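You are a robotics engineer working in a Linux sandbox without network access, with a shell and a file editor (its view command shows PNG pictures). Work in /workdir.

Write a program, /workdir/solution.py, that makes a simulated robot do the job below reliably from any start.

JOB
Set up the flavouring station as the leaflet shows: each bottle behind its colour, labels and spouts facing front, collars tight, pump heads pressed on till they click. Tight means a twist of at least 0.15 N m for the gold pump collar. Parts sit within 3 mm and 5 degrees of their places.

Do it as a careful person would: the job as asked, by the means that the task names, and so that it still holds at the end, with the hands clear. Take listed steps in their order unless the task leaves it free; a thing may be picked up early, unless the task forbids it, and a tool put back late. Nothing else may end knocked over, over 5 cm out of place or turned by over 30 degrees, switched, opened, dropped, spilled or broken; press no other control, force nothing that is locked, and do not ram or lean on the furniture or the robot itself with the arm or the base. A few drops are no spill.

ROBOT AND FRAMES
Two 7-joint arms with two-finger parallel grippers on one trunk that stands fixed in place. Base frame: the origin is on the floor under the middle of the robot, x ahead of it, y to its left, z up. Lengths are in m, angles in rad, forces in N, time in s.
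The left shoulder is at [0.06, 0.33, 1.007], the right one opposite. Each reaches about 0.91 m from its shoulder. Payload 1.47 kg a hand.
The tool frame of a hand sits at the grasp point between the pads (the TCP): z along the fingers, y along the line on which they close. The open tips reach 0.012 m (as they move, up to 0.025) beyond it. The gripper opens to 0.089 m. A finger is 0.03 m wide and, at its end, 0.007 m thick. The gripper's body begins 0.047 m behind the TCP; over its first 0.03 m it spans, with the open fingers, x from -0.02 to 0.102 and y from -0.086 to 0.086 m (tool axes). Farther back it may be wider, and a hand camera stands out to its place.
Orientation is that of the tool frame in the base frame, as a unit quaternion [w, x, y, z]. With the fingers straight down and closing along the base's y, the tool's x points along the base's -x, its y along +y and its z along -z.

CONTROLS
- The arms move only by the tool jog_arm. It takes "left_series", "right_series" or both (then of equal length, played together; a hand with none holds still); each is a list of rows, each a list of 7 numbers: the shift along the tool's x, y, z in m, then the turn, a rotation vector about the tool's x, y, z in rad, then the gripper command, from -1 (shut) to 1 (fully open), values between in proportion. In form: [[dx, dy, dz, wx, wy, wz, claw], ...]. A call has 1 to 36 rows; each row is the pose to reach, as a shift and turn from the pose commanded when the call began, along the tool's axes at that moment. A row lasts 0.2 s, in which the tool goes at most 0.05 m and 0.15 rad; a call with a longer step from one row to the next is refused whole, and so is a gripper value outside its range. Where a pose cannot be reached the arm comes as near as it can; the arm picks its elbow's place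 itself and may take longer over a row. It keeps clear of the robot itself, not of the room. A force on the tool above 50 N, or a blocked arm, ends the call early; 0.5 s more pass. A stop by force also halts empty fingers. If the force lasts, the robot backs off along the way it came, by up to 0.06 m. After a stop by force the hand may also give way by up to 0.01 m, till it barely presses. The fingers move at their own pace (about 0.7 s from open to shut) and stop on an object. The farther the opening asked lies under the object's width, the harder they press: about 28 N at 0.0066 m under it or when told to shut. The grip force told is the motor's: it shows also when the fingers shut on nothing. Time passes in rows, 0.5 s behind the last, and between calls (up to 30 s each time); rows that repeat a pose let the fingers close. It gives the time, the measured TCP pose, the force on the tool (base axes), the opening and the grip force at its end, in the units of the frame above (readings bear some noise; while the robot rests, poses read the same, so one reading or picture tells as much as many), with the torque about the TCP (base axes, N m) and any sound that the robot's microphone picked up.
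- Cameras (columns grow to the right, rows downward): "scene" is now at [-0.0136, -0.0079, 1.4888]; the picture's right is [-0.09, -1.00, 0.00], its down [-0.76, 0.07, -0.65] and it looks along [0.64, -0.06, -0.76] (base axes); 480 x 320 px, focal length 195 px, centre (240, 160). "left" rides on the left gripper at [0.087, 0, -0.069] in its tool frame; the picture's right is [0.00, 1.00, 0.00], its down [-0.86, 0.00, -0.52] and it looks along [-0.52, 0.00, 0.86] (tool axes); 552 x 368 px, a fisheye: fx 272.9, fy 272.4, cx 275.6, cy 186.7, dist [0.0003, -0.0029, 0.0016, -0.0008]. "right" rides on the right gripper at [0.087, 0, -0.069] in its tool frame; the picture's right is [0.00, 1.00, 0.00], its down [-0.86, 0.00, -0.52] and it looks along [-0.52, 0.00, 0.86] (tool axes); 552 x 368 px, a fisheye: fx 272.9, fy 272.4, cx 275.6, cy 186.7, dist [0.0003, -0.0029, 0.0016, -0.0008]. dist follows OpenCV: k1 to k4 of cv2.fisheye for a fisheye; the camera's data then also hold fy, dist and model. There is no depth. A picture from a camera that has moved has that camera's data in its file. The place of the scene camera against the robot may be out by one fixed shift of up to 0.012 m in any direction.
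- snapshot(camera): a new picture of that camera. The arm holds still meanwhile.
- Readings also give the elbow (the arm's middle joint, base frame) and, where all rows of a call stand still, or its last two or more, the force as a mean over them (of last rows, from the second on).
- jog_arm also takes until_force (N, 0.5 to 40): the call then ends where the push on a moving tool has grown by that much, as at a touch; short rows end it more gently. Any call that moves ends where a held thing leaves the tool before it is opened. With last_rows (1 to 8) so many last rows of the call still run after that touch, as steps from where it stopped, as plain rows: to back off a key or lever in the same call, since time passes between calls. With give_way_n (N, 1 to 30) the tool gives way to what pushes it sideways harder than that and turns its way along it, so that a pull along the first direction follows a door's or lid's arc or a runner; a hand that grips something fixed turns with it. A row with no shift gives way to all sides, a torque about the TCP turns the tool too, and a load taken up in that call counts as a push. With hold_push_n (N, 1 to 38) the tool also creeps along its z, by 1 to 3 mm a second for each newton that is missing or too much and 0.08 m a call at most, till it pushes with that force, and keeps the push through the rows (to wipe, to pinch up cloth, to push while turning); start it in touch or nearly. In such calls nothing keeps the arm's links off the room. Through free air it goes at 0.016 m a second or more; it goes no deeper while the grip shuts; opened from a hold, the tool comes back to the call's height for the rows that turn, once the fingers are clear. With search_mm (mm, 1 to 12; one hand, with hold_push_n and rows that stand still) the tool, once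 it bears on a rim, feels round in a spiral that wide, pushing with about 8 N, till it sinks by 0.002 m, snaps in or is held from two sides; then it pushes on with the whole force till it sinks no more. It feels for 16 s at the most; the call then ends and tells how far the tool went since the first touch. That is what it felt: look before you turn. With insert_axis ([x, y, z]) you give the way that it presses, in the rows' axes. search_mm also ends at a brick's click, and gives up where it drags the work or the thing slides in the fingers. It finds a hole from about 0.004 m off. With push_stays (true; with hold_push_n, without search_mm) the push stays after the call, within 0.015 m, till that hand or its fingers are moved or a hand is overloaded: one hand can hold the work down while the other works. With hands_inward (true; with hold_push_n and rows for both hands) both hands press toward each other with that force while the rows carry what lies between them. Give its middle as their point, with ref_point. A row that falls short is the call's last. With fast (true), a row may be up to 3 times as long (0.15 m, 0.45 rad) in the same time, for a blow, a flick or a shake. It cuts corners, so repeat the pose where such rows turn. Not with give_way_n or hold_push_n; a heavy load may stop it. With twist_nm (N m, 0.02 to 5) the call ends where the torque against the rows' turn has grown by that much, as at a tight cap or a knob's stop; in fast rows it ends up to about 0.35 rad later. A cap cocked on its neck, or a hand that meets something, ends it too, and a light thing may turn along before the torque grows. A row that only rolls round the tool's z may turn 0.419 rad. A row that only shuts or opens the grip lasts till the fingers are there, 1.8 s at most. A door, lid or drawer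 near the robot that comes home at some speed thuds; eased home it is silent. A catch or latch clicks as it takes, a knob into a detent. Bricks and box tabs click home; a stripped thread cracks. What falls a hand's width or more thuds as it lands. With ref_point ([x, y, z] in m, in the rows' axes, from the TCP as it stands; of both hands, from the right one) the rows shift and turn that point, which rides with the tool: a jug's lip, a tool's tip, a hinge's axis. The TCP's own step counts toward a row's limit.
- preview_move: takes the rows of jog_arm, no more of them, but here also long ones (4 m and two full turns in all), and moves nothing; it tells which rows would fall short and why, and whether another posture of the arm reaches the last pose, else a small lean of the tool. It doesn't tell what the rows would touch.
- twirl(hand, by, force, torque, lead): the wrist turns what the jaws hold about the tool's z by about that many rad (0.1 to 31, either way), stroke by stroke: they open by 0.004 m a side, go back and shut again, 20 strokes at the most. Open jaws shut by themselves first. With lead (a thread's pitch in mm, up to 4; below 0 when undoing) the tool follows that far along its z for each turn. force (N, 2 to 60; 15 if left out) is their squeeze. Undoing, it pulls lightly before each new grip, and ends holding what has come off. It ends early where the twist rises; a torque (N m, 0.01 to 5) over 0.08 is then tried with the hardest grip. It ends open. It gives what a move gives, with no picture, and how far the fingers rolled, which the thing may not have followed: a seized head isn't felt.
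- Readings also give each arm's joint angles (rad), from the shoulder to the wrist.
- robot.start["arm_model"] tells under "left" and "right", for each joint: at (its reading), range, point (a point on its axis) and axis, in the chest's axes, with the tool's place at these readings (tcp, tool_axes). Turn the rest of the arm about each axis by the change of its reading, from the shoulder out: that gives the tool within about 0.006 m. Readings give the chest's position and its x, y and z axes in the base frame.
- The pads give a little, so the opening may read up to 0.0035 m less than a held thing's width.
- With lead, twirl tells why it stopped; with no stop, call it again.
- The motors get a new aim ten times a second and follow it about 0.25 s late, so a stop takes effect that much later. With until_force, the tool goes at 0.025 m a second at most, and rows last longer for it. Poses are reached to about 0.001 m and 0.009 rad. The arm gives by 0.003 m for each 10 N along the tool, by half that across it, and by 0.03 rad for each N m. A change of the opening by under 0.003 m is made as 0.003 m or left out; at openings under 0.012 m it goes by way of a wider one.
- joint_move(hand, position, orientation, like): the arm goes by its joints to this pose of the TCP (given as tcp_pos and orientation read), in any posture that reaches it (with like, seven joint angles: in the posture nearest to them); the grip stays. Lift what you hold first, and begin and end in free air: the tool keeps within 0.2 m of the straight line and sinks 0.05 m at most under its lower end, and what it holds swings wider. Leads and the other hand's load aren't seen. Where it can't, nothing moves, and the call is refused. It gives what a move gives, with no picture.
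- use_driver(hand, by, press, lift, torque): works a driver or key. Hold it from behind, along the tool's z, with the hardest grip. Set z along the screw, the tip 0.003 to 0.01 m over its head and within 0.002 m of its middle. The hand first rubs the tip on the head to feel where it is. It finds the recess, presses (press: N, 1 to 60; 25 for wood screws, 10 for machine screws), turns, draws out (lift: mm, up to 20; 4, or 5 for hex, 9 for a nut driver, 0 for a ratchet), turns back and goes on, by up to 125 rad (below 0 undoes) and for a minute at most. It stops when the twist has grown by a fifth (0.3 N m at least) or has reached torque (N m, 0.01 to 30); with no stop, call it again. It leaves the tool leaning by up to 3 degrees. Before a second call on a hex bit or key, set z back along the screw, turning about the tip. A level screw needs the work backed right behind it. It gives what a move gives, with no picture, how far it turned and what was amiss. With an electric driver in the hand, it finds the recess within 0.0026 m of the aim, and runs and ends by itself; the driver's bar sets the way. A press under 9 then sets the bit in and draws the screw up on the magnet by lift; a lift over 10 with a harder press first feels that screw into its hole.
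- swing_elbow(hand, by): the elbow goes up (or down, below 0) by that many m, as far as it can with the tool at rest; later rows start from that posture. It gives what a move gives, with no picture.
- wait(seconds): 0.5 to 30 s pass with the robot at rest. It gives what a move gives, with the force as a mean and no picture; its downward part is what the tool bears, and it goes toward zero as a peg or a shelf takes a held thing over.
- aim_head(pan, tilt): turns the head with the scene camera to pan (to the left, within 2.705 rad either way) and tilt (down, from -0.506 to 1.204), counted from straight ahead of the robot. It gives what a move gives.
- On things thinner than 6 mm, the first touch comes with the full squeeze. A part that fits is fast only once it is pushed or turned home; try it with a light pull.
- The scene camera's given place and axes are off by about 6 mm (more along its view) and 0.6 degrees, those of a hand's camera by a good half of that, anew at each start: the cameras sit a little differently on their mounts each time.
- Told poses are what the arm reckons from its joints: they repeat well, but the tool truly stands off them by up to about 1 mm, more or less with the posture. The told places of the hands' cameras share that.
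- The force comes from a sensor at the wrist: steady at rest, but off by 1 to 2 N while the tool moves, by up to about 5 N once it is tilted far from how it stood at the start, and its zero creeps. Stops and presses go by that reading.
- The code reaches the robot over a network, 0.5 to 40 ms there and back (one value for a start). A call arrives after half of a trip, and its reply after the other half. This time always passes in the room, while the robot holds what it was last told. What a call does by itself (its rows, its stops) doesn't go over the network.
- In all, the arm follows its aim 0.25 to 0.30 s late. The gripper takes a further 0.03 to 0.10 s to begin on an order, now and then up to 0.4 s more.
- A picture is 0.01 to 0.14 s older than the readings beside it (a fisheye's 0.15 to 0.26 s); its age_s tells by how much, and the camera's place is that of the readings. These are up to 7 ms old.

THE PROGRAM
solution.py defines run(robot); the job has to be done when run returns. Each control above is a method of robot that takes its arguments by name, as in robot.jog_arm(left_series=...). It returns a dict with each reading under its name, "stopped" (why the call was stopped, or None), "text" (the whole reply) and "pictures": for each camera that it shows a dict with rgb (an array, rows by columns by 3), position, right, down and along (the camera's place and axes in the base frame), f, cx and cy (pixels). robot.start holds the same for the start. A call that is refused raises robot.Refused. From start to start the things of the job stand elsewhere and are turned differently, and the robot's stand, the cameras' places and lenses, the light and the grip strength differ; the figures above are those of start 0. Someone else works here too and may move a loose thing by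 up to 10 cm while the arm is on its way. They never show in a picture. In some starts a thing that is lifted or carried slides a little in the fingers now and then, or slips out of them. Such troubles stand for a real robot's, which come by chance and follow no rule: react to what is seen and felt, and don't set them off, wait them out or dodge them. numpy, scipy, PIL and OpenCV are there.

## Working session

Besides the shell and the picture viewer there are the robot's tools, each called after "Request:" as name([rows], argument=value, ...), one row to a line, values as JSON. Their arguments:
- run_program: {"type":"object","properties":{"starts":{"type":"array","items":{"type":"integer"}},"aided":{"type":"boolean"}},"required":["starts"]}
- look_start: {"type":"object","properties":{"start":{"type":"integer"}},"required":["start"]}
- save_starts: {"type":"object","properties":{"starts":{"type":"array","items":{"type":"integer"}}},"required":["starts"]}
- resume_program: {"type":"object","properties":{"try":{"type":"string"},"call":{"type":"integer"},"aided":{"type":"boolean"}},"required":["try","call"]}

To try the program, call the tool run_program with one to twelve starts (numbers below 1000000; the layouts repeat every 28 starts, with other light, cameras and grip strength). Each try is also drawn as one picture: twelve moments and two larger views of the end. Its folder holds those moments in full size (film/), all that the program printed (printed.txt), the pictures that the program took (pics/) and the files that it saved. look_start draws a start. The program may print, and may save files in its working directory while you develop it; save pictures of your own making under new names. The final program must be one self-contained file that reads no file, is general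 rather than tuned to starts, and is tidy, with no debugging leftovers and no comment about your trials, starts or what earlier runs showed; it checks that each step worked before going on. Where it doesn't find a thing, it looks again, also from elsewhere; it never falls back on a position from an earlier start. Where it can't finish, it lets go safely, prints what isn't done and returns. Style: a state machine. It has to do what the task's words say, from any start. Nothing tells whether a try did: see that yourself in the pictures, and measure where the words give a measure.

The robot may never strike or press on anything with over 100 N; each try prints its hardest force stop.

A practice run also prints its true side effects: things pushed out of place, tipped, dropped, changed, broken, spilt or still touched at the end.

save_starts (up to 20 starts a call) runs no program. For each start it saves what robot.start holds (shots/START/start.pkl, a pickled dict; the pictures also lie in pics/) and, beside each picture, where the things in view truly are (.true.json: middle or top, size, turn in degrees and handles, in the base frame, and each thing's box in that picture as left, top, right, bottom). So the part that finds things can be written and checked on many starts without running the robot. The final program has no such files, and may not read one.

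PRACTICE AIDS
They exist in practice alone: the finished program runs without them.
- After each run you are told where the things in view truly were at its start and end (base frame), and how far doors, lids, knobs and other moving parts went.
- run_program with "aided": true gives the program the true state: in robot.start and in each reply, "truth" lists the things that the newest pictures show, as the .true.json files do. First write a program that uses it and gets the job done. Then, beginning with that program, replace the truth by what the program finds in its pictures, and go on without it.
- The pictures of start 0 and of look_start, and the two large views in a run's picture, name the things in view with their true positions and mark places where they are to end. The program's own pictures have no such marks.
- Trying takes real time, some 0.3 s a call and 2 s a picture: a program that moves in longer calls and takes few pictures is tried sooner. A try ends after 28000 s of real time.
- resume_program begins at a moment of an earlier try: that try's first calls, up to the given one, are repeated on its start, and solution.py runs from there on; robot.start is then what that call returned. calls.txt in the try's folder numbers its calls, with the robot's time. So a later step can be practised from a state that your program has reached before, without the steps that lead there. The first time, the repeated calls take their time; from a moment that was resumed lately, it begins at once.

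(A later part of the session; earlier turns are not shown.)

```bash
cd /workdir && cat src/p3_vision.py
```

```text
# ---------------------------------------------------------------- seeing

def ribs(grey):
    """High where fine stripes cover an area, low at single edges."""
    ripple = cv2.GaussianBlur(np.abs(grey - cv2.GaussianBlur(grey, (0, 0), 2)), (0, 0), 1.5)
    return cv2.medianBlur((150 * np.tanh(ripple / 10)).astype(np.uint8), 25).astype(np.float32)


LOOKS = {
    "black": lambda r, g, b: -(r + g + b) / 3,
    "white": lambda r, g, b: (r + g + b) / 3,
    "wood": lambda r, g, b: r - b,
    "gold": lambda r, g, b: np.minimum(r, 1.4 * g) - b,
    "orange": lambda r, g, b: 3 * np.minimum(r - g, g - b),
    "green": lambda r, g, b: g - np.maximum(r, b) + (g - r) / 2,
    "red": lambda r, g, b: r - g - np.abs(g - b),
    "blue": lambda r, g, b: b - np.maximum(r, g) + (b - r) / 2,
    "ribbed": lambda r, g, b: ribs(g),
    "shiny": lambda r, g, b: 0 * r,
    None: lambda r, g, b: 0 * r,
}
LOOK = {look: index for index, look in enumerate(LOOKS)}


def camera_pose(picture):
    axes = np.array([picture[key] for key in ("right", "down", "along")]).T
    return pose(picture["position"], Rotation.from_matrix(axes).as_matrix())


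class View:
    """One picture of a hand camera, with a map for each look that is high where that look is."""

    def __init__(self, picture, told_mount, mount, opening):
        self.tool = camera_pose(picture) @ inverse(told_mount)
        self.camera = self.tool @ mount
        self.opening = opening
        self.focal = np.array([picture["f"], picture["fy"]])
        self.centre = np.array([picture["cx"], picture["cy"]]) - 0.5
        self.bend = np.r_[picture["dist"][::-1], 1]
        self.rgb = picture["rgb"]
        self.size = np.array(self.rgb.shape[1::-1])
        rgb = cv2.GaussianBlur(self.rgb.astype(np.float32), (0, 0), 0.6)
        few = rgb[::4, ::4].reshape(-1, 3)
        grey = few[(few.min(1) > 0.7 * few.max(1)) & (few.min(1) > 50) & (few.max(1) < 250)]
        if len(grey) > 100:
            rgb /= np.median(grey / grey.mean(1, keepdims=True), axis=0)
        self.maps = np.array([look(*cv2.split(rgb)) for look in LOOKS.values()])
        self.free = self.free_area(finger_shape(opening), inverse(mount))

    def free_area(self, solids, frame):
        """The pixels inside the lens's circle that the hand does not cover."""
        covered = np.ones(self.rgb.shape[:2], np.uint8)
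        cv2.circle(covered, tuple(map(int, self.centre)), int(0.98 * self.focal[0]), 0, -1)
        covered[:2] = covered[int(0.89 * self.size[1]):] = covered[:, :2] = covered[:, -2:] = 1
        for solid in solids:
            cv2.fillConvexPoly(covered, cv2.convexHull(self.pixels(carry(frame, solid.points)).round().astype(np.int32)), 1)
        return cv2.dilate(covered, np.ones((5, 5))) == 0

    def with_fingers(self):
        other = copy(self)
        other.free = self.free_area([], None)
        return other

    def pixels(self, points):
        """Where points of the camera's frame lie in the picture."""
        across = np.hypot(points[..., 0], points[..., 1]) + 1e-9
        angle = np.arctan2(across, points[..., 2])
        return self.centre + self.focal * points[..., :2] * (angle * np.polyval(self.bend, angle ** 2) / across)[..., None]

    def rays(self, pixels):
        flat = (pixels - self.centre) / self.focal
        bent = np.linalg.norm(flat, axis=-1, keepdims=True) + 1e-9
        angle = bent / np.polyval(self.bend, bent ** 2)
        return np.concatenate([flat / bent * np.sin(angle), np.cos(angle)], axis=-1)

    def shows(self, pixels):
        nearest = np.clip(pixels + 0.5, 0, self.size - 1).astype(int)
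        return self.free[nearest[..., 1], nearest[..., 0]]

    def sample(self, looks, pixels):
        pixels = np.clip(pixels, 0, self.size - 1.001)
        corner = pixels.astype(int)
        (u, v), (a, b) = np.moveaxis(corner, -1, 0), np.moveaxis(pixels - corner, -1, 0)
        return ((1 - b) * ((1 - a) * self.maps[looks, v, u] + a * self.maps[looks, v, u + 1])
                + b * ((1 - a) * self.maps[looks, v + 1, u] + a * self.maps[looks, v + 1, u + 1]))

    def light(self, pixels):
        return self.sample(LOOK["white"], pixels) + 20


def cast(scene, rays):
    """Depth and look of what each ray meets first. The scene lists (solids, pose in the camera's frame)."""
    depths, looks = np.full(len(rays), np.inf), np.full(len(rays), LOOK[None])
    for solids, frame in scene:
        eye, local = inverse(frame)[:3, 3], rays @ frame[:3, :3]
        for solid in solids:
            depth = solid.entry(eye, local)
            looks[depth < depths] = LOOK[solid.look]
            depths = np.minimum(depth, depths)
    return depths, looks


def thinned(keep, most):
    chosen = np.flatnonzero(keep)
    return chosen[np.linspace(0, len(chosen) - 1, min(len(chosen), most)).astype(int)]


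class Outline:
    """Marks along those edges of a thing at which the picture should change from one look to another."""

    def __init__(self, view, solids, frame, others=(), most=400):
        eye = inverse(frame)[:3, 3]
        points, tangents, normals_a, normals_b = np.concatenate([solid.marks for solid in solids], axis=1)
        front_a, front_b = (((eye - points) * normals).sum(1) > 0 for normals in (normals_a, normals_b))
        keep = (front_a != front_b) | (front_a & ((normals_a * normals_b).sum(1) < 0.8))
        keep = thinned(keep & view.shows(view.pixels(carry(frame, points))), 3 * most)
        points, tangents = points[keep], tangents[keep]
        pixels, normals, length = self.lines(view, frame, points, tangents)
        probes = view.rays(np.vstack([pixels + k * normals for k in (0, -0.4, 0.4, -2, 2)]))
        depths, looks = (values.reshape(5, -1) for values in cast([(solids, frame), *others], probes))
        ranges = np.linalg.norm(carry(frame, points), axis=1)
        keep = (depths[0] > ranges - 0.7 * MM) & (length > 0.3 * view.focal[0] * MM / ranges)
        keep = thinned(keep & (looks[1] != looks[2]) & (looks[1:3] == looks[3:]).all(0), most)
        self.points, self.tangents, self.pixels, self.normals = points[keep], tangents[keep], pixels[keep], normals[keep]
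        self.inner, self.outer = looks[1:3, keep]
        self.either_way = np.minimum(self.inner, self.outer) == LOOK["shiny"]
        self.inner[self.either_way] = LOOK["white"]
        crowding = np.exp(6 * ((self.normals @ self.normals.T) ** 2 - 1)).sum(1) ** -0.6
        self.weights = crowding / (crowding.sum() + 1e-9) * min(1, len(keep) / 15)

    @staticmethod
    def lines(view, frame, points, tangents):
        pixels = view.pixels(carry(frame, points))
        along = view.pixels(carry(frame, points + MM * tangents)) - pixels
        return pixels, unit(along) @ [[0, 1], [-1, 0]], np.linalg.norm(along, axis=1)

    def signal(self, view, pixels):
        """What should fall across each mark, from its inner side to its outer."""
        return view.sample(self.inner, pixels) - view.sample(self.outer, pixels)

    def measure(self, view, reach):
        """Looks for each mark's edge within reach pixels; gives its offset along the normal and its clearness."""
        steps = np.arange(-reach - 1, reach + 1.01, 0.5)
        lines = self.pixels + steps[:, None, None] * self.normals
        aside = self.normals @ [[0, 1], [-1, 0]]
        profile = sum(self.signal(view, lines + k * aside) for k in (-1, 0, 1)) / 3
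        fall = profile[:-2] - profile[2:]
        fall = np.where(self.either_way, np.abs(fall), fall)
        peak = (fall[1:-1] >= fall[:-2]) & (fall[1:-1] > fall[2:])
        best = (np.where(peak, fall[1:-1], 0) * np.exp(-0.5 * (steps[2:-2, None] / reach) ** 2)).argmax(0)
        marks = np.arange(len(best))
        before, at, after = (fall[best + k, marks] for k in range(3))
        offsets = steps[best + 2] + 0.25 * (after - before) / np.maximum(2 * at - before - after, 1e-6)
        clearness = np.clip(at / view.light(self.pixels) / 0.06 - 0.2, 0, 1) * peak[best, marks]
        return np.where(clearness > 0, offsets, 0), clearness

    def agreement(self, view, frame, shifts, width):
        """How well the picture bears the outline out (at most 1) for each shift of the frame."""
        _, normals, _ = self.lines(view, frame, self.points, self.tangents)
        pixels = view.pixels(carry(frame, self.points) + shifts[:, None])
        fall = self.signal(view, pixels - width * normals) - self.signal(view, pixels + width * normals)
        fall = np.where(self.either_way, np.abs(fall), fall)
        shown = view.shows(pixels) * self.weights
        return (np.tanh(fall / view.light(pixels) / 0.2) * shown).sum(1) / np.maximum(shown.sum(1), 0.8)


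def refine(sights, spread, reaches=(5, 3, 2, 2)):
    """Fits parameters so that modelled edges fall on the pictures' edges.

    Each sight is (view, solids, place, others): place(x) is the thing's pose in the camera's frame and others
    the scene round it. Spread is how far each parameter is expected to lie from zero.
    Gives the parameters and, for each sight, the share of marks that found their edge."""
    spread = np.array(spread, float)
    x = np.zeros(len(spread))
    for reach in reaches:
        outlines = [Outline(view, solids, place(x * spread), others) for view, solids, place, others in sights]
        found = [outline.measure(sight[0], reach) for outline, sight in zip(outlines, sights)]
        clear = np.concatenate([clearness for _, clearness in found])
        trust = np.concatenate([np.full(len(c), min(1, 40 / max(len(c), 1)) / 0.3 ** 2) for _, c in found])

        def misses(x):
            return np.concatenate([((view.pixels(carry(place(x * spread), o.points)) - o.pixels) * o.normals).sum(1) - f[0]
                                   for (view, _, place, _), o, f in zip(sights, outlines, found)])
        start, miss = x, misses(x)
        slopes = np.array([(misses(x + 0.01 * step) - miss) / 0.01 for step in np.eye(len(x))]).T
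        for scale in (reach, reach / 2, reach / 3, reach / 4, reach / 4):
            weights = trust * clear / (1 + ((miss + slopes @ (x - start)) / scale) ** 2) ** 2
            normal = slopes.T @ (weights[:, None] * slopes) + np.eye(len(x))
            x = np.linalg.solve(normal, slopes.T @ (weights * (slopes @ start - miss)))
    hits = np.split(clear * (np.abs(misses(x)) < 1), np.cumsum([len(o.points) for o in outlines])[:-1])
    return x * spread, [h @ o.weights for h, o in zip(hits, outlines)]


def sweep(view, solids, frame, radius, step, turns=(0,), others=()):
    """Tries a thing at level shifts and turns round a pose; gives the agreement and the pose of the best."""
    to_camera = inverse(view.camera)
    outline = Outline(view, solids, to_camera @ frame, [(s, to_camera @ f) for s, f in others], most=90)
    if len(outline.points) < 10:
        return 0.0, frame
    grid = np.arange(-radius, radius + step / 2, step)
    shifts = np.array([(x, y, 0) for x in grid for y in grid])
    width = max(1.2, 0.7 * step * view.focal[0] / np.linalg.norm(frame[:3, 3] - view.camera[:3, 3]))
    frames = [pose(frame[:3, 3], turn(z=angle) @ frame[:3, :3]) for angle in turns]
    scores = np.array([outline.agreement(view, to_camera @ f, shifts @ to_camera[:3, :3].T, width) for f in frames])
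    which, where = np.unravel_index(scores.argmax(), scores.shape)
    return scores[which, where], shifted(frames[which], shifts[where])


def fit(view, solids, frame, spread, others=(), reaches=(4, 3, 2, 2), middle=(0, 0, 0)):
    """Settles a thing on the picture's edges; gives the share of its edges found, and its pose.
    Spread is how far it may shift along and turn about its own axes (mm, degrees), at its middle."""
    def moved(x):
        return frame @ pose(x[:3]) @ pivot(middle, turn(*x[3:]))
    to_camera = inverse(view.camera)
    sights = [(view, solids, lambda x: to_camera @ moved(x), [(s, to_camera @ f) for s, f in others])]
    x, shares = refine(sights, np.multiply(spread, [MM] * 3 + [DEG] * 3), reaches)
    return shares[0], moved(x)


def in_sight(view, solids, frame, others):
    """Whether a picture would show enough of a thing to judge by."""
    to_camera = inverse(view.camera)
    return len(Outline(view, solids, to_camera @ frame, [(s, to_camera @ f) for s, f in others]).points) >= 14


def search(view, solids, centre, radius, yaws, most):
    """The likeliest poses of an upright thing whose foot is level with the centre and within the radius of it."""
    points = np.vstack([solid.points for solid in solids if solid.look])
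    arm = np.linalg.norm(points[:, :2], axis=1).max()
    step, cell = (6 * MM, 48 * MM) if arm > 0.1 else (3 * MM, 30 * MM)
    turns = np.arange(-15 * DEG, 15.1 * DEG, min(1.3 * step / arm, 10 * DEG)) if yaws else [0]
    grid = np.arange(-radius, radius + cell, 2 * cell)
    spots = [centre + (x, y, 0) for x in grid for y in grid if np.hypot(x, y) < radius + cell]
    found = sorted((sweep(view, solids, pose(spot, turn(z=yaw * DEG)), cell, step, turns)
                    for spot in spots for yaw in yaws or [0]), key=lambda item: -item[0])
    poses = []
    for score, frame in found:
        if score > 0.4 and all(distance(frame, other) > 15 * MM for other in poses):
            poses.append(frame)
    return poses[:most]


def fit_fingers(views, mount):
    """The shift of a camera on its mount at which the pictures show the open fingers."""
    fingers, across = finger_shape(views[0].opening), np.arange(-9, 9.1, 1.5)
    shifts = MM * np.array([(x, y, z) for x in across for y in across for z in 2 * across])
    scores = sum(Outline(view, fingers, inverse(mount)).agreement(view, inverse(mount), shifts, 2.5) for view in views)
    return pose(-shifts[scores.argmax()])
```

```bash
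cd /workdir && cat src/p4_arm.py src/p5_plan.py
```

```text
# ---------------------------------------------------------------- moving

FULL_OPENING = 0.0888
SHUT = 0.0
MOST_ROWS = 36
AWKWARD = np.array([0, 0, 2, 0, 2, 0, 0.5])    # how much each joint's turn from zero spoils a posture


class Trouble(Exception):
    """Something did not go as planned."""


def tool_axes(yaw, tilt):
    """Fingers leaning from straight down toward the yaw, with the camera above them."""
    return turn(z=yaw) @ turn(y=-tilt) @ np.diag([1.0, -1.0, -1.0])


def ahead(tool):
    """The level direction in which a tool leans."""
    return np.cross(UP, tool[:3, 1])


def tilt_of(tool):
    return np.arccos(-tool[2, 2])


def between(start, goal, shares):
    swing = Rotation.from_matrix(goal[:3, :3] @ start[:3, :3].T).as_rotvec()
    return [pose(start[:3, 3] + share * (goal[:3, 3] - start[:3, 3]), turn(*share * swing) @ start[:3, :3])
            for share in shares]


class Chain:
    """An arm's joints and links."""

    def __init__(self, model, chest):
        self.at, self.axes = np.array(model["at"]), unit(np.array(model["axis"]))
        self.points = np.add(model["point"], chest)
        self.end = pose(np.add(model["tcp"], chest), Rotation.from_matrix(np.transpose(model["tool_axes"])).as_matrix())

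    def forward(self, joints):
        """The tool's pose, and how it moves with each joint."""
        frame, points, axes = np.eye(4), [], []
        for point, axis, angle in zip(self.points, self.axes, joints - self.at):
            points.append(carry(frame, point))
            axes.append(frame[:3, :3] @ axis)
            swing = turn(*axis * angle)
            frame = frame @ pose(point - swing @ point, swing)
        tool = frame @ self.end
        return tool, np.hstack([np.cross(axes, tool[:3, 3] - points), axes]).T

    def solve(self, goal, joints, wanted, weights):
        """From the joints given, the posture for a tool pose that is nearest to the wanted one."""
        for round_ in range(40):
            tool, slopes = self.forward(joints)
            miss = np.r_[goal[:3, 3] - tool[:3, 3], unscrew(goal @ inverse(tool))[3:]]
            scale = np.array([300, 300, 300, 100, 100, 100])
            rows = np.vstack([scale[:, None] * slopes, np.diag(weights), np.eye(7)])
            step = np.linalg.lstsq(rows, np.r_[scale * miss, weights * (wanted - joints), np.zeros(7)], rcond=None)[0]
            joints = joints + step / max(np.abs(step).max() / 0.3, 1)
            if np.abs(step).max() < 0.002:
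                break
        return joints

    def bearing(self, tool):
        return np.arctan2(*(tool[:3, 3] - self.points[0])[1::-1])

    def squared(self, tool):
        """The pose turned about the upright till the tool leans straight away from the shoulder."""
        return pose(tool[:3, 3], tool_axes(self.bearing(tool), tilt_of(tool)))

    def posture(self, goal):
        """The joint angles for a tool pose that keep the elbow up and the wrist straight."""
        joints = np.array([self.bearing(goal), 0.4, 0, 1.9, 0, 0.3, 0])
        for stop in between(self.squared(goal), goal, (0, 0.25, 0.6, 1)):
            joints = self.solve(stop, joints, np.zeros(7), AWKWARD)
        return joints

    def agility(self, joints):
        """Near zero in those postures in which the joints have to race to move the tool."""
        slopes = self.forward(joints)[1]
        return np.linalg.svd(np.vstack([4 * slopes[:3], slopes[3:]]), compute_uv=False)[-1]

    def hops(self, start, goal, splits=4):
        """Postures on the way to another, so close together that the tool keeps to the straight line.
        None if there are no such."""
        shares = (0.5, 0.25, 0.75)
        wanted = between(self.forward(start)[0], self.forward(goal)[0], shares)
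        strays = [unscrew(inverse(frame) @ self.forward(start + share * (goal - start))[0])
                  for frame, share in zip(wanted, shares)]
        if np.linalg.norm(np.multiply(strays, [1, 1, 1, 0.1, 0.1, 0.05]), axis=1).max() < 9 * MM:
            return [goal]
        if splits == 0:
            return None
        middle = (start + goal) / 2
        middle = self.solve(wanted[0], middle, middle, np.ones(7))
        first = self.hops(start, middle, splits - 1)
        second = first and self.hops(middle, goal, splits - 1)
        return second and first + second

    def way(self, start, goal):
        """Postures that take the tool straight to a pose. If need be, it leans straight away from the shoulder meanwhile."""
        for stops in ([], [self.squared(self.forward(start)[0]), self.squared(goal)]):
            postures = [start] + [self.posture(stop) for stop in stops + [goal]]
            legs = [self.hops(a, b) for a, b in zip(postures, postures[1:])]
            if all(legs):
                return sum(legs, [])
        raise Trouble("the arm finds no straight way")


class Arm:
    def __init__(self, robot, name):
        self.robot, self.name = robot, name
        self.side = 1 if name == "left" else -1
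        self.chain = Chain(robot.start["arm_model"][name], robot.start["chest position"])
        self.shoulder = self.chain.points[0]
        self.home = pose([0.42, self.side * 0.38, 1.08], tool_axes(0, 25 * DEG))
        self.read(robot.start)
        self.aim, self.asked = self.tool, FULL_OPENING
        self.mounts_told = []
        self.mount_error = np.eye(4)
        self.handicap = 0        # grows with each setback in a step, so that the other arm gets its turn
        self.note_mount(robot.start["pictures"][name])

    def read(self, reply):
        w, x, y, z = reply[f"{self.name}_orientation"]
        self.tool = pose(reply[f"{self.name}_tcp_pos"], Rotation.from_quat([x, y, z, w]).as_matrix())
        self.opening = reply[f"{self.name}_opening"]
        self.force = np.array(reply[f"{self.name}_wrist_force"])
        self.torque = np.array(reply[f"{self.name}_ft_torque"])
        self.joints = np.array(reply[f"{self.name}_joint angles"])
        self.heard = str(reply.get("heard") or "")

    def note_mount(self, picture):
        self.mounts_told.append(unscrew(inverse(self.tool) @ camera_pose(picture)))
        self.mount_told = screw(np.median(self.mounts_told, axis=0))

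    @property
    def mount(self):
        return self.mount_told @ self.mount_error

    def snapshot(self):
        picture = self.robot.snapshot(camera=self.name)["pictures"][self.name]
        self.note_mount(picture)
        return picture

    def view(self, picture=None):
        return View(picture or self.snapshot(), self.mount_told, self.mount, round(self.opening, 4))

    def facing(self, target, away, aside=0.0):
        """The tool pose from which the camera looks at a point; the farther the point, the more the tool leans."""
        tilt = np.interp(np.linalg.norm((target - self.shoulder)[:2]), (0.42, 0.6, 0.8), (20, 33, 46)) * DEG
        axes = tool_axes(self.chain.bearing(pose(target)) + aside, tilt)
        return pose(target - axes @ carry(self.mount, [0, 0, away]), axes)

    def slack(self, tool):
        """How much reach is left at a pose."""
        wrist = tool[:3, 3] - 0.2468 * tool[:3, 2] - self.shoulder
        along = wrist @ tool[:3, 2]
        across = np.sqrt(max(wrist @ wrist - along ** 2, 0))
        return min(0.649 - np.hypot(along, across - 0.076), np.linalg.norm(wrist) - 0.26)

    def play(self, frames, openings=None, **options):
        """Runs rows of tool poses and openings; gives the reason if they were cut short."""
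        openings = openings or [self.asked] * len(frames)
        for first in range(0, len(frames), MOST_ROWS):
            chunk = list(zip(frames, openings))[first:first + MOST_ROWS]
            rows = [[*map(float, unscrew(inverse(self.aim) @ frame)), min(2 * opening / FULL_OPENING - 1, 1)]
                    for frame, opening in chunk]
            reply = self.robot.jog_arm(**{f"{self.name}_series": rows}, **options)
            self.read(reply)
            self.aim, self.asked = chunk[-1]
            astray = np.linalg.norm(self.aim[:3, 3] - self.tool[:3, 3]) > 15 * MM
            if reply["stopped"] or astray or "hold_push_n" in options:
                self.aim = self.tool
            if reply["stopped"]:
                return reply["stopped"]
        return None

    def path(self, goals, pace):
        frames, start = [], self.aim
        for goal in goals:
            move = unscrew(inverse(start) @ goal)
            count = int(1.3 * max(np.linalg.norm(move[:3]) / pace, np.linalg.norm(move[3:]) / 0.14)) + 1
            even = np.arange(1, count + 1) / count
            frames += between(start, goal, even - 0.3 * np.sin(2 * np.pi * even) / (2 * np.pi)) + [goal]
            start = goal
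        return frames

    def miss(self, goal):
        """How far, and by what angle, the tool is from a pose."""
        return np.linalg.norm(unscrew(inverse(goal) @ self.tool).reshape(2, 3), axis=1)

    def go(self, *goals, opening=None, pace=0.03, within=3 * MM):
        """Moves a short way through free air by way of the goals, and corrects its aim by the readings."""
        frames = self.path(goals, pace) + [goals[-1]]
        for _ in range(3):
            stop = self.play(frames, [self.asked if opening is None else opening] * len(frames))
            if stop:
                raise Trouble(f"the {self.name} hand was stopped: {stop}")
            way, angle = self.miss(goals[-1])
            self.aim = between(self.aim, self.tool, [0.5 if way < 2.5 * MM else 1])[0]
            if way < within and angle < 6 * within:
                return
            frames = self.path(goals[-1:], pace)
        if way > 3 * MM or angle > 2 * DEG:
            raise Trouble(f"the {self.name} hand does not reach its goal")

    def feel(self, goals, force, step):
        """Moves by way of the goals till it meets something; tells whether it did."""
        frames = []
        for start, goal in zip([self.aim, *goals], goals):
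            way, angle = np.linalg.norm(unscrew(inverse(start) @ goal).reshape(2, 3), axis=1)
            count = int(max(way, 0.1 * angle) / step) + 1
            frames += between(start, goal, np.arange(1, count + 1) / count)
        return self.play(frames, until_force=force) is not None

    def lower(self, by, force, step):
        return self.feel([shifted(self.aim, -by * UP)], force, step)

    def nudge(self, way, force=1.3):
        """Shifts the tool along a way in tiny steps, resting after each, till it bears lightly on something.
        Gives the part of the way that it went."""
        start = self.aim
        self.play([start] * 3)
        idle = self.force
        for share in np.linspace(0, 1, int(np.linalg.norm(way) / (0.7 * MM)) + 2)[1:]:
            self.play([shifted(start, share * way)] * 4)
            if (idle - self.force) @ unit(way) > force:
                break
        return share

    def fingers(self, opening):
        self.play([self.aim] * 2, [opening] * 2)

    def hop(self, goal, joints):
        x, y, z, w = map(float, Rotation.from_matrix(goal[:3, :3]).as_quat())
        reply = self.robot.joint_move(hand=self.name, position=goal[:3, 3].tolist(), orientation=[w, x, y, z],
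                                      like=joints.tolist())
        self.read(reply)
        self.aim = self.tool if reply["stopped"] else goal
        if reply["stopped"]:
            raise Trouble(f"the {self.name} hand was stopped: {reply['stopped']}")

    def glide(self, *goals):
        """Moves a long way through free air by way of the goals, in postures of its own choice."""
        postures = [self.joints]
        for goal in goals:
            postures += self.chain.way(postures[-1], goal)
        for joints in postures[1:-1]:
            self.hop(self.chain.forward(joints)[0], joints)
        self.hop(goals[-1], postures[-1])


# ---------------------------------------------------------------- planning

TILTS = np.arange(5, 51, 5) * DEG
BEST_TILT = 18 * DEG
YAWS = np.arange(-75, 76, 5) * DEG
IMPOSSIBLE = 1e4


def cloud(scene):
    return np.vstack([carry(frame, solid.points[::2]) for solids, frame in scene for solid in solids])


def grip_pose(kind, yaw, tilt):
    """The tool's pose in the frame of the part that it grips, with the part well inside the pads' edges."""
    axes, inset = tool_axes(yaw, tilt), min(10, 3 / np.sin(tilt))
    pinch = np.add(kind.pinch, inset * np.sin(tilt) * UP) * MM
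    return pose(pinch - axes @ [(inset - 15) * MM, 0, finger_tip(kind.width * MM)], axes)


def pinch_point(kind, frame):
    return carry(frame, np.multiply(kind.pinch, MM))


def lookout(arm, kind, frame, direction):
    """The pose from which a hand looks at a part along a level direction, as steeply as suits the arm."""
    back, up, tilt = kind.standoff
    point, yaw = pinch_point(kind, frame), np.arctan2(direction[1], direction[0])
    plain = shifted(pose(point, tool_axes(yaw, tilt * DEG)), (up * UP - back * turn(z=yaw)[:, 0]) * MM) @ pose((0, 0, -0.02))
    options = [(swing, pivot(point, turn(*plain[:3, 1] * swing * DEG)) @ plain) for swing in (0, 7, 14, 21, -7, -14, -21)]
    return min(options, key=lambda option: (option[0] / 7) ** 2 + stretch(arm, option[1]) + folding(arm, option[1]))[1]


def room(tool, opening, obstacles):
    """How near the hand comes to the obstacle points."""
    points = carry(inverse(tool), obstacles)
    return min(solid.gap(points) for solid in finger_shape(opening) + HAND_BODY)


def stretch(arm, tool):
    """The cost of a tool pose that leaves little reach."""
    slack = arm.slack(tool) / MM
    return max(35 - slack, 0) ** 2 / 20 + IMPOSSIBLE * (slack < 6)


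def folding(arm, tool):
    """The cost of a tool pose at which the elbow is folded far."""
    return (max(arm.chain.posture(tool)[3] - 2.65, 0) * 25) ** 2


def stiffness(arm, tool):
    """The cost of a tool pose, and of the last of the way down to it, at which the joints move the tool badly."""
    agility = min(arm.chain.agility(arm.chain.posture(shifted(tool, height * UP))) for height in (0, 0.05))
    return (max(0.16 - agility, 0) * 40) ** 2 + folding(arm, tool)


def strain(arm, kind, tool, obstacles):
    """The cost of a tool pose: little reach left, little room round the hand, a wrist turned far aside,
    or an arm across the robot's chest."""
    cost = max(stretch(arm, tool), stretch(arm, shifted(tool, 0.08 * UP)))
    if cost > IMPOSSIBLE or tilt_of(tool) > 55 * DEG:
        return IMPOSSIBLE
    gap = room(tool, kind.opening * MM, obstacles) / MM
    natural = unit((tool[:3, 3] - arm.shoulder) * (1, 1, 0))
    across = max(-arm.side * tool[1, 3] / MM, 0)
    return cost + max(8 - gap, 0) ** 2 + IMPOSSIBLE * (gap < -4) + 10 * (1 - natural @ ahead(tool)) + (across / 50) ** 2


def near(obstacles, frame, kind):
    """Those obstacle points that a hand could meet on its way down to a part."""
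    point = pinch_point(kind, frame)
    points = obstacles[np.linalg.norm(obstacles - point, axis=1) < 0.24]
    points = np.vstack([points - drop * UP for drop in (0, 0.02, 0.04)])
    return np.vstack([points[points[:, 2] > point[2] + 2 * MM], point - UP])


def choose_grip(arms, kind, frame, seat, obstacles):
    """Chooses the arm, the tool's pose at the part, and its pose with the part in its place."""
    round_part, round_seat = near(obstacles, frame, kind), near(obstacles, seat, kind)
    leans = [pivot(np.multiply(kind.pinch, MM), turn(y=-angle * DEG)) for angle in kind.leans]
    options = []
    for arm in arms:
        for tilt in TILTS:
            grips = [grip_pose(kind, yaw, tilt) for yaw in (np.multiply(kind.yaws, DEG) if kind.yaws else YAWS)]
            takes = [min(((strain(arm, kind, frame @ leaning @ grip, round_part) + 10 * lean(leaning), leaning @ grip)
                          for leaning in leans), key=by_first) for grip in grips]
            puts = [(strain(arm, kind, seat @ grip, round_seat), grip) for grip in grips]
            if kind.yaws:
                take, put = min(zip(takes, puts), key=lambda pair: pair[0][0] + pair[1][0])
            else:
                take, put = min(takes, key=by_first), min(puts, key=by_first)
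            cost = take[0] + put[0] + ((tilt - BEST_TILT) / (8 * DEG)) ** 2 + arm.handicap
            if cost < IMPOSSIBLE:
                options.append((cost + stiffness(arm, frame @ take[1]) + stiffness(arm, seat @ put[1]), arm, take[1], put[1]))
    if not options:
        raise Trouble(f"no hand gets at both the {kind.name} and its place")
    return min(options, key=by_first)[1:]


def choose_stroke(arms, collar, obstacles):
    """Chooses the arm that is to turn a collar, the tool's pose as a stroke begins, and the stroke's angle."""
    points = near(obstacles, collar, COLLAR)
    options = []
    for tilt in TILTS:
        grips = [grip_pose(COLLAR, yaw, tilt) for yaw in YAWS]
        gaps = [room(collar @ grip, COLLAR.opening * MM, points) for grip in grips]
        for arm in arms:
            margins = np.minimum(gaps, [arm.slack(shifted(collar @ grip, 0.06 * UP)) / 6 for grip in grips])
            for index in np.flatnonzero(margins > 0):
                margins[index] = min(margins[index], (arm.chain.agility(arm.chain.posture(collar @ grips[index])) - 0.14) / 10)
            for low in range(len(YAWS)):
                for high in range(low + 4, min(low + 21, len(YAWS))):
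                    worth = 20 * min(margins[low:high + 1].min() / MM, 4) + high - low - 20 * abs(tilt - BEST_TILT) - arm.handicap / 2
                    options.append((worth, arm, grips[high], YAWS[high] - YAWS[low]))
    return max(options, key=by_first)[1:]


def route(start, goal, body, obstacles, floor):
    """The lowest of a few ways from one tool pose to another: up, across and down.
    The body is given as points in the tool frame."""
    cell, origin = 5 * MM, np.array([0.0, -1.0])
    heights = np.full((240, 400), floor, np.float32)

    def cells(points):
        return tuple(np.clip((points[:, :2] - origin) / cell, 0, np.subtract(heights.shape, 1)).astype(int).T)
    np.maximum.at(heights, cells(obstacles), obstacles[:, 2])
    heights = cv2.dilate(heights, cv2.getStructuringElement(cv2.MORPH_ELLIPSE, (7, 7)))
    (x0, y0, z0), (x1, y1, z1) = start[:3, 3], goal[:3, 3]
    options = []
    for lane in (None, min(x0, x1), min(x0, x1) - 0.06):
        corners = [] if lane is None else [pose((lane, y0, z0), start[:3, :3]), pose((lane, y1, z1), goal[:3, :3])]
        stops = [start, *corners, goal]
        height, length = min(z0, z1), 0
        for a, b in zip(stops, stops[1:]):
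            length += distance(a, b)
            for frame in between(a, b, np.linspace(0, 1, int(distance(a, b) / 0.015) + 3)):
                points = carry(frame, body)
                height = max(height, frame[2, 3] + (heights[cells(points)] - points[:, 2]).max() + 12 * MM)
        options.append((height + 0.15 * length, [shifted(stop, max(height - stop[2, 3], 0) * UP) for stop in stops]))
    stops = [start] + min(options, key=by_first)[1] + [goal]
    return [b for a, b in zip(stops, stops[1:-1]) if distance(a, b) > 2 * MM and distance(b, goal) > 2 * MM] + [goal]
```

```bash
cd /workdir && sed -n 1,270p src/p6_job.py
```

```text
# ---------------------------------------------------------------- the job

TABLE_GUESS = 0.75
STEPS = [(PAN, None), (GRATE, None), *((BOTTLES[colour], colour) for colour in POCKETS),
         *((kind, colour) for kind in (PUMP, COLLAR, HEAD) for colour in POCKETS)]
ZONES = [(-60, 300), (-60, -300), (-190, 0), (-190, 300), (-190, -300)]
PROBES = [(0, 0), (0, 0), (0, 1.5), (0, -1.5), (1.5, 0), (-1.5, 0), (2, 2), (-2, -2), (2, -2), (-2, 2)]
MOST_SETBACKS = 8
TIGHT = 0.24


@dataclass(eq=False)
class Part:
    kind: Kind
    frame: np.ndarray
    mounted: bool = False     # a collar or head that sits on its bottle but is not fast yet
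    turned: float = 0.0       # how far a collar has been screwed on


def title(step):
    kind, colour = step
    return f"{kind.name} on the {colour} bottle" if kind in (PUMP, COLLAR, HEAD) else kind.name


class Station:
    """The state machine. Each state is a method that gives the next state."""

    def __init__(self, robot):
        self.robot = robot
        self.arms = [Arm(robot, name) for name in ("left", "right")]
        self.stand = None        # the stand's pose, as last seen
        self.layout = None       # and as first seen
        self.loose = []          # parts that have been seen waiting
        self.done = []           # steps that are finished
        self.part = None         # the part being worked on
        self.in_hand = None      # its pose in the tool frame while it is held
        self.grip = None         # the tool's pose at the part as it takes it
        self.put = None          # and as it puts it in its place
        self.stroke = None       # the angle by which the hand turns a collar at a time
        self.target = None       # the pose in which the part is to be let go
        self.setbacks = 0

    def run(self):
        state = self.find_stand
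        while state:
            try:
                state = state()
            except (Trouble, self.robot.Refused) as trouble:
                print(f"{state.__name__}: {trouble}")
                self.setbacks += 1
                state = self.recover if self.setbacks <= MOST_SETBACKS else self.give_up

    # -- what is where

    @property
    def step(self):
        return next((step for step in STEPS if step not in self.done), None)

    def seat(self, step, fast=True):
        """A part's place; a collar or head that is not fast yet sits higher."""
        kind, colour = step
        sunk = {COLLAR: THREAD_LENGTH, HEAD: HEAD_TRAVEL}.get(kind, 0) * fast
        return self.stand @ pose((kind.seat[0] * MM, POCKETS.get(colour, 0) * MM, kind.seat[1] * MM - sunk))

    def scene(self, *but):
        """The solids that are known, with their poses, but for the parts, steps and shapes given."""
        things = [(STAND, STAND, self.stand)]
        things += [(step, HOLLOW_PAN if step[0] is PAN else step[0].solids, self.seat(step)) for step in self.done]
        things += [(part, part.kind.solids, self.held if part is self.part and self.holding else part.frame)
                   for part in self.loose]
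        return [(solids, frame) for thing, solids, frame in things if thing not in but]

    @property
    def holding(self):
        return self.in_hand is not None

    @property
    def held(self):
        return self.arm.tool @ self.in_hand

    def height(self):
        """How far the held part is above its place."""
        return self.held[2, 3] - self.target[2, 3]

    # -- getting about

    def travel(self, goal):
        """Takes the working hand, and what it holds, over everything to a pose."""
        arm = self.arm
        body = [(finger_shape(round(arm.opening, 3)) + HAND_BODY, np.eye(4))]
        if self.holding:
            body.append((self.part.kind.solids, self.in_hand))
            obstacles, floor = cloud(self.scene(self.part)), 0.03
        else:
            obstacles, floor = cloud(self.scene()), 0.16 if (PUMP, "blue") not in self.done else 0.06
        arm.glide(*route(arm.aim, goal, cloud(body), obstacles, self.stand[2, 3] + floor))

    def take_arm(self, arm):
        if arm is not self.arm:
            self.park()
        self.arm = arm

    def park(self):
        if distance(self.arm.aim, self.arm.home) > 0.01:
            self.travel(self.arm.home)

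    # -- looking

    def recognise(self, view, kind, frame, radius, others):
        """Settles a waiting part near a pose; gives how sure that is, and the pose."""
        turns = np.arange(-4, 4.1, 1 if kind.corner else 4) * DEG if kind.yaws else [0]
        middle = np.multiply(kind.pinch, MM) * UP
        if kind is GRATE:
            frame = sweep(view, kind.afar, frame, radius, 2 * MM, turns, others)[1]
            frame = sweep(view, kind.solids, frame, 8 * MM, MM, turns, others)[1]
            spread = (3, 3, 5, 3, 8, 3)
            frame = fit(view, kind.solids, frame, spread, others, middle=middle)[1]
            return max((fit(view, kind.solids, frame @ pose((0, bars * 8 * MM, 0)), spread, others, (2, 2, 2), middle)
                        for bars in range(-2, 3)), key=by_first)
        frame = sweep(view, kind.solids, frame, radius, 2 * MM, turns, others)[1]
        return fit(view, kind.solids, frame, (3, 3, 0.5, 0.1, 0.1, 4 if kind.yaws else 0.01), others, middle=middle)

    def spot(self, view, kind, centre, radius):
        """Notes the parts of a kind that a picture shows round a point."""
        wanted = sum(step[0] is kind and step not in self.done for step in STEPS)
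        centre = np.r_[centre[:2], self.stand[2, 3] + kind.rests * MM]
        yaws = ((-15, 15) if kind is GRATE else (0,)) if kind.yaws else ()
        found = [self.recognise(view, kind, frame, 4 * MM, [])
                 for frame in search(view, kind.afar or kind.solids, centre, radius, yaws, wanted + 3)]
        for share, frame in sorted(found, key=by_first, reverse=True):
            known = [part for part in self.loose if part.kind is kind]
            if share > 0.6 and len(known) < wanted and all(distance(frame, part.frame) > 0.022 for part in known):
                self.loose.append(Part(kind, frame))

    def look_at(self, centre, away=0.34):
        self.travel(self.arm.facing(centre, away))
        self.arm.fingers(FULL_OPENING)
        return self.arm.view()

    def survey(self, centre, kinds):
        self.take_arm(self.arms[0 if centre[1] > 0 else 1])
        view = self.look_at(centre)
        for kind in kinds:
            self.spot(view, kind, centre, 0.21)

    def zone(self, place):
        return carry(self.layout, np.r_[place, 0] * MM)

    def search_stand(self, view, centre):
        found = [fit(view, STAND, frame, (8, 8, 0.5 if self.layout is not None else 15, 0.1, 0.1, 4), reaches=(8, 5, 3, 2))
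                 for frame in search(view, STAND, centre, 0.2, (0,), 3)]
        return max(found, key=by_first, default=(0, None))

    def see_stand(self, view, squarely=False):
        """Brings the stand's pose up to date; tells whether it was still about where it had been.
        Small shifts are believed only from a picture taken squarely from the front."""
        share, frame = fit(view, STAND, self.stand, (2, 2, 0.5, 0.02, 0.02, 1), self.scene(STAND))
        if share < 0.55:
            share, frame = self.search_stand(view, self.stand[:3, 3])
        shift = distance(frame, self.stand) if share > 0.55 else 0
        if shift > (0 if squarely else 9 * MM):
            self.stand = pose(np.r_[frame[:2, 3], self.stand[2, 3]], turn(z=heading(frame)))
        return shift < 9 * MM

    def see_hold(self):
        """Looks how the part sits in the fingers; tells whether that changed what is known of it."""
        kind = self.part.kind
        self.check_hold()
        if not kind.slides:
            return False
        view, shape, others = self.arm.view(), kind.held or kind.solids, self.scene(self.part)
        frame, middle = view.tool @ self.in_hand, np.multiply(kind.pinch, MM)
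        to_beat = 0.6
        if not kind.corner:
            to_beat = max(to_beat, 0.15 + fit(view, shape, frame, [0.3] * 6, others, (2,), middle)[0])
        for drop in (0, 4, 8):
            share, found = fit(view, shape, shifted(frame, -drop * MM * UP), kind.slides, others, (6, 4, 3, 2), middle)
            if share > to_beat:
                self.in_hand = inverse(view.tool) @ found
                return True
        return False

    def see_target(self, view):
        """Finds the part's place on the thing that takes it, which has some play of its own."""
        kind, colour = self.step
        self.target = self.seat(self.step, fast=False)
        if kind in (GRATE, COLLAR, HEAD):
            host = (PAN, None) if kind is GRATE else (PUMP, colour)
            spread, middle = ((1, 1, 0.3, 0.1, 0.1, 0.4), (0, 0, 0)) if kind is GRATE else ((1, 1, 0.3, 0.1, 0.1, 0.01), (0, 0, 0.13))
            share, frame = fit(view, host[0].solids, self.seat(host), spread, self.scene(host), middle=middle)
            if share > 0.5:
                self.target = pose(np.r_[frame[:2, 3], self.target[2, 3]], turn(z=heading(frame)))

    # -- states

    def find_stand(self):
        for arm in self.arms:
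            arm.go(shifted(arm.aim, max(1.1 - arm.aim[2, 3], 0) * UP))
            arm.hop(arm.home, arm.chain.posture(arm.home))
        for x, y, side in ((0.68, 0, 0), (0.68, 0, 1), (0.62, 0.25, 0), (0.62, -0.25, 1)):
            self.arm = arm = self.arms[side]
            centre = np.array([x, y, TABLE_GUESS])
            arm.glide(arm.facing(centre, 0.38))
            share, frame = self.search_stand(arm.view(), centre)
            if share > 0.6:
                self.stand = pose(frame[:3, 3], turn(z=heading(frame)))
                return self.calibrate
            arm.glide(arm.home)
        raise Trouble("the stand is nowhere to be seen")

    def calibrate(self):
        """Finds how the cameras sit on the hands, from the fingers and from the stand seen from several sides."""
        shots = []
        for arm in sorted(self.arms, key=lambda arm: arm is not self.arm):
            self.take_arm(arm)
            pictures = []
            for aside in (-32, 0, 32):
                arm.glide(arm.facing(carry(self.stand, (-0.02, 0, 0.02)), 0.3, aside * DEG))
                pictures.append(arm.snapshot())
            arm.mount_error = np.eye(4)
            arm.mount_error = fit_fingers([arm.view(picture).with_fingers() for picture in pictures], arm.mount)
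            shots += [(self.arms.index(arm), arm.view(picture)) for picture in pictures]
        sights = []
        for number, (side, view) in enumerate(shots):
            def seen(x, side=side, view=view):
                return inverse(view.camera @ screw(x[6 * side:6 * side + 6]))

            def stand(x, seen=seen, slot=16 + 3 * number):
                return seen(x) @ shifted(self.stand @ screw([*x[12:15], 0, 0, x[15]]), x[slot:slot + 3])
            sights += [(view, STAND, stand, []),
                       (view.with_fingers(), finger_shape(view.opening), lambda x, seen=seen, view=view: seen(x) @ view.tool, [])]
        spread = ([3 * MM] * 3 + [0.35 * DEG] * 3) * 2 + [10 * MM] * 3 + [2 * DEG] + [0.5 * MM] * 3 * len(shots)
        x, shares = refine(sights, spread, (10, 7, 5, 3, 2, 2))
        if min(shares[::2]) < 0.55:
            raise Trouble("the pictures of the stand do not agree")
        for side, arm in enumerate(self.arms):
            arm.mount_error = arm.mount_error @ screw(x[6 * side:6 * side + 6])
        self.layout = self.stand = self.stand @ screw([*x[12:15], 0, 0, x[15]])
        for kinds in sorted((list(BOTTLES.values()), [PUMP]), key=lambda kinds: -kinds[0].zone[1] * self.arm.side):
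            self.survey(self.zone(kinds[0].zone), kinds)
        return self.choose

    def choose(self):
        """Picks the part for the next step of the leaflet, looking round for it if need be."""
        if self.step is None:
            return self.finish
        kind = self.step[0]
        for zone in [kind.zone, *ZONES, None]:
            parts = [part for part in self.loose if part.kind is kind]
            if parts:
                self.part = max(parts, key=lambda part: (part.mounted, part.frame[1, 3]))
                return self.locate
            if zone:
                self.survey(self.zone(zone), [kind])
        raise Trouble(f"no {kind.name} is to be seen")

    def locate(self):
        """Chooses a grip and has a close look at the part from a little way off."""
        part, kind = self.part, self.part.kind
        if not kind.yaws:
            part.frame = pose(part.frame[:3, 3])
        if part.mounted and kind is COLLAR:
            own = [step for step in self.done if step[1] == self.step[1]]
            arm, self.grip, self.stroke = choose_stroke(self.arms, self.seat(self.step), cloud(self.scene(part, *own)))
        else:
            arm, self.grip, self.put = choose_grip(self.arms, kind, part.frame, self.seat(self.step), cloud(self.scene(part)))
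        self.take_arm(arm)
```

```bash
cd /workdir && sed -n 270,530p src/p6_job.py
```

```text
        self.take_arm(arm)
        self.travel(lookout(arm, kind, part.frame, ahead(part.frame @ self.grip)))
        arm.fingers(FULL_OPENING if kind is PAN else kind.opening * MM)
        view = arm.view()
        share, frame = self.recognise(view, kind, part.frame, 10 * MM, self.scene(part))
        if share > 0.55:
            part.frame = frame
        elif not part.mounted:
            self.loose.remove(part)
            self.spot(view, kind, part.frame[:3, 3], 0.12)
            raise Trouble(f"the {kind.name} is not where it was")
        return self.close_in

    def close_in(self):
        """Goes to just above the part and makes sure that it is still there."""
        arm, part, kind = self.arm, self.part, self.part.kind
        if kind is PAN:
            arm.fingers(kind.opening * MM)
        top = cloud([(kind.solids, part.frame)])[:, 2].max() - pinch_point(kind, part.frame)[2]
        arm.glide(shifted(part.frame @ self.grip, (top + (32 if part.mounted and kind is COLLAR else 12) * MM) * UP))
        view, others = arm.view(), self.scene(part)
        if in_sight(view, kind.solids, part.frame, others):
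            share, frame = fit(view, kind.solids, part.frame, (2, 2, 0.5, 0.1, 0.1, 1 if kind.yaws else 0.01), others,
                               middle=np.multiply(kind.pinch, MM) * UP)
            if share < 0.3 and not part.mounted:
                raise Trouble(f"the {kind.name} has been moved")
            if share > 0.65 and kind is not GRATE:
                part.frame = frame
        return self.grasp

    def grasp(self):
        arm, part, kind = self.arm, self.part, self.part.kind
        tool = part.frame @ self.grip
        arm.go(shifted(tool, (arm.aim[2, 3] - tool[2, 3] - 4 * MM) * UP), within=MM)
        if arm.lower(arm.aim[2, 3] - tool[2, 3], 6, 4 * MM) and arm.tool[2, 3] > tool[2, 3] + 3 * MM:
            raise Trouble(f"the fingers met something on the way to the {kind.name}")
        if part.mounted and kind is COLLAR:
            return self.tighten
        arm.fingers(SHUT)
        self.check_hold()
        between_pads = carry(inverse(arm.tool), pinch_point(kind, part.frame)) * (1, 0, 1)
        self.in_hand = pose(between_pads, self.put[:3, :3].T) @ pose(np.multiply(kind.pinch, -MM))
        if part.mounted:
            return self.press
        lift = np.multiply(kind.lift, MM)
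        arm.go(shifted(arm.aim, 8 * MM * UP), shifted(arm.aim, lift), pace=0.015)
        self.check_hold()
        return self.bring

    def has_hold(self):
        width = self.part.kind.width
        return max(width - 3.5, 1) < self.arm.opening / MM < width + 3

    def check_hold(self):
        if not self.has_hold():
            raise Trouble(f"the fingers do not hold the {self.part.kind.name}")

    def over_seat(self, back, up):
        seat = self.seat(self.step, fast=False)
        return shifted(seat, self.stand[:3, :3] @ (-back * MM, 0, up * MM)) @ inverse(self.in_hand)

    def bring(self):
        """Carries the part to the stand and looks at both."""
        arm, kind = self.arm, self.part.kind
        up = kind.mouth + (20 if kind.corner else 14)
        for _ in range(2):
            self.travel(self.over_seat(kind.approach[0], up))
            self.check_hold()
            view = arm.view()
            if self.see_stand(view, squarely=kind is GRATE or kind in BOTTLES.values()):
                break
        for back in kind.approach[1:]:
            arm.glide(self.over_seat(back, up))
            view = arm.view()
        self.see_target(view)
        return self.tuck if kind.corner else self.insert

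    def hover(self, place):
        """Takes the held part to a pose near by, looks at it, and makes up for how it has slid in the fingers."""
        arm = self.arm
        goal = place @ inverse(self.in_hand)
        rise = goal[2, 3] - arm.aim[2, 3]
        arm.go(shifted(arm.aim, rise * UP) if rise > 0 else shifted(goal, -rise * UP), goal, pace=0.02, within=0.8 * MM)
        if self.see_hold():
            arm.go(place @ inverse(self.in_hand), pace=0.02, within=0.8 * MM)

    def tuck(self):
        """Dips one corner of a flat part into its recess, feels for the two walls, and lays the part level along them."""
        arm, kind = self.arm, self.part.kind
        side = np.sign(ahead(arm.aim)[1]) or 1
        corner = np.multiply(kind.corner, (MM, side * MM, MM))

        def place(back, aside, depth, pitch, roll):
            shift = np.array([-back, -side * aside, kind.mouth - depth]) * MM
            return self.target @ pose(shift) @ pivot(corner, turn(y=pitch * DEG) @ turn(x=-side * roll * DEG))

        def jams(*stages):
            return arm.feel([place(*stage) @ inverse(self.in_hand) for stage in stages], 7, MM)
        for gap in (3.5, 5, 5):
            self.hover(place(gap, gap, -12, 8, 2.2))
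            if jams((gap, gap, 3.5, 8, 2.2)):
                continue
            aside = gap + 0.3 - 2 * gap * arm.nudge(2 * gap * MM * side * self.target[:3, 1])
            if jams((gap, aside, 3.5, 8, 0)):
                continue
            back = gap - 2 * gap * arm.nudge(2 * gap * MM * self.target[:3, 0])
            if not jams((back, aside, 3.5, 0, 0), (back + kind.play / 2, aside + kind.play, 4.5, 0, 0)):
                arm.lower(self.height() + 2 * MM, 4, MM)
            if self.height() < kind.home * MM:
                return self.release
        raise Trouble(f"the {kind.name} catches {self.height() / MM:.0f} mm above its place")

    def insert(self):
        """Lowers the part into its place; where it catches, lifts it a little and tries round about."""
        arm, kind = self.arm, self.part.kind
        clear = (kind.mouth + 12) * MM
        for x, y in PROBES:
            self.hover(shifted(self.target, (x * MM, y * MM, clear)))
            if self.height() < 20 * MM or not arm.lower(self.height() - 8 * MM, 3.5, 3 * MM):
                arm.lower(self.height() + 4 * MM, 3.5, 1.5 * MM)
            self.check_hold()
            if self.height() < kind.home * MM:
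                self.part.mounted = kind in (COLLAR, HEAD)
                self.part.frame = self.target
                return {COLLAR: self.regrip, HEAD: self.press}.get(kind, self.release)
            clear = self.height() + 5 * MM
        raise Trouble(f"the {kind.name} catches {self.height() / MM:.0f} mm above its place")

    def regrip(self):
        """Lets the collar settle on the neck, to take it anew in the grip that suits turning."""
        self.let_go()
        return self.locate

    def twist(self, axis):
        """The torque on the hand about the upright through a point."""
        return (self.arm.torque + np.cross(self.arm.tool[:3, 3] - axis, self.arm.force))[2]

    def tighten(self):
        """Screws the collar down stroke by stroke, the last turns slowly, till it is tight."""
        arm, collar = self.arm, self.part
        axis, most = collar.frame[:3, 3], collar.turned + 1.5 * THREAD_ANGLE

        def turned(tool, angle):
            """A tool pose screwed along the thread; below zero is on."""
            return shifted(pivot(axis, turn(z=angle)) @ tool, THREAD_LENGTH * angle / THREAD_ANGLE * UP)

        def sweep_to(tool, angle, pace):
            return [turned(tool, part) for part in np.linspace(0, angle, int(abs(angle) / pace) + 2)[1:]]
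        while collar.turned < most:
            sunk = THREAD_LENGTH * min(collar.turned / THREAD_ANGLE, 1)
            collar.frame = pose(np.r_[axis[:2], self.seat(self.step, fast=False)[2, 3] - sunk])
            start = collar.frame @ self.grip
            back = heading(start @ inverse(arm.aim))
            if back > 5 * DEG:
                arm.fingers(COLLAR.opening * MM)
                arm.play(sweep_to(arm.aim, back, 7 * DEG))
            arm.go(start, within=MM)
            arm.fingers(SHUT)
            self.check_hold()
            idle = self.twist(axis)
            pace = (6 if collar.turned + self.stroke < 0.93 * THREAD_ANGLE else 2) * DEG
            stop = arm.play(sweep_to(shifted(start, -0.8 * MM * UP), -self.stroke, pace), twist_nm=0.2)
            angle = heading(start @ inverse(arm.tool))
            if stop and collar.turned + angle < 0.8 * THREAD_ANGLE:
                arm.play(sweep_to(arm.aim, angle, 6 * DEG), twist_nm=0.5)
                raise Trouble("the collar binds before it is down")
            collar.turned += angle
            for _ in range(8 if stop else 0):
                if self.twist(axis) - idle > TIGHT:
                    return self.release
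                arm.play([turned(arm.aim, -1 * DEG)] * 3)
        raise Trouble("the collar does not get tight")

    def press(self):
        """Presses the head on, harder each time, till it clicks."""
        for force in (26, 33, 40):
            self.arm.lower(HEAD_TRAVEL + force * 0.45 * MM, force, MM)
            if self.arm.heard:
                return self.release
        raise Trouble("the head does not click")

    def let_go(self):
        arm, kind = self.arm, self.part.kind
        arm.fingers(max(kind.opening * MM, arm.asked))
        self.in_hand = None
        arm.play(arm.path([shifted(arm.aim, 50 * MM * UP)], 0.02))

    def release(self):
        self.part.frame = self.seat(self.step)
        self.let_go()
        return self.tick_off if self.part.mounted else self.verify

    def verify(self):
        """Looks whether the part is in its place."""
        arm, kind = self.arm, self.part.kind
        if kind.corner:
            view = self.look_at(self.part.frame[:3, 3] - (0.09, 0, 0), 0.24)
        else:
            arm.glide(lookout(arm, kind, self.part.frame, ahead(arm.aim)))
            view = arm.view()
        self.see_stand(view)
        seat = self.seat(self.step)
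        share, self.part.frame = fit(view, kind.solids, seat, (2, 2, 2, 0.5, 2 if kind.corner else 0.5, 1 if kind.yaws else 0.01),
                                     self.scene(self.part), (3, 2, 2), np.multiply(kind.pinch, MM) * UP)
        if share < 0.35 or kind is PAN and self.part.frame[2, 3] > seat[2, 3] + 2.2 * MM:
            raise Trouble(f"the {kind.name} does not sit in its place")
        return self.tick_off

    def tick_off(self):
        self.loose.remove(self.part)
        self.done.append(self.step)
        self.setbacks = 0
        for arm in self.arms:
            arm.handicap = 0
        return self.choose

    def free_hand(self):
        """Puts back what is held, and gets the fingers clear."""
        arm, part = self.arm, self.part
        if self.holding and not part.mounted and self.has_hold():
            tool = part.frame @ self.grip
            arm.play(arm.path([shifted(arm.aim, 15 * MM * UP)], 0.01))
            self.travel(shifted(tool, np.multiply(part.kind.lift, MM)))
            arm.feel([shifted(tool, 8 * MM * UP), shifted(tool, -2 * MM * UP)], 3.5, 2 * MM)
        if part:
            self.let_go()

    def recover(self):
        """Takes up the step afresh."""
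        if self.layout is None:
            return self.find_stand
        self.arm.handicap += 10
        lost = self.held[:3, 3] if self.holding and not self.part.mounted and not self.has_hold() else None
        self.free_hand()
        if lost is not None:
            self.loose.remove(self.part)
            self.survey(np.r_[lost[:2], self.stand[2, 3]], [self.part.kind])
        return self.choose

    def give_up(self):
        for step in STEPS:
            if step not in self.done:
                print(f"not done: {title(step)}")
        try:
            self.free_hand()
            if self.layout is not None:
                self.park()
        except (Trouble, self.robot.Refused) as trouble:
            print(f"the hand is not clear: {trouble}")
        return None

    def finish(self):
        self.park()
        return None


def run(robot):
    Station(robot).run()
```

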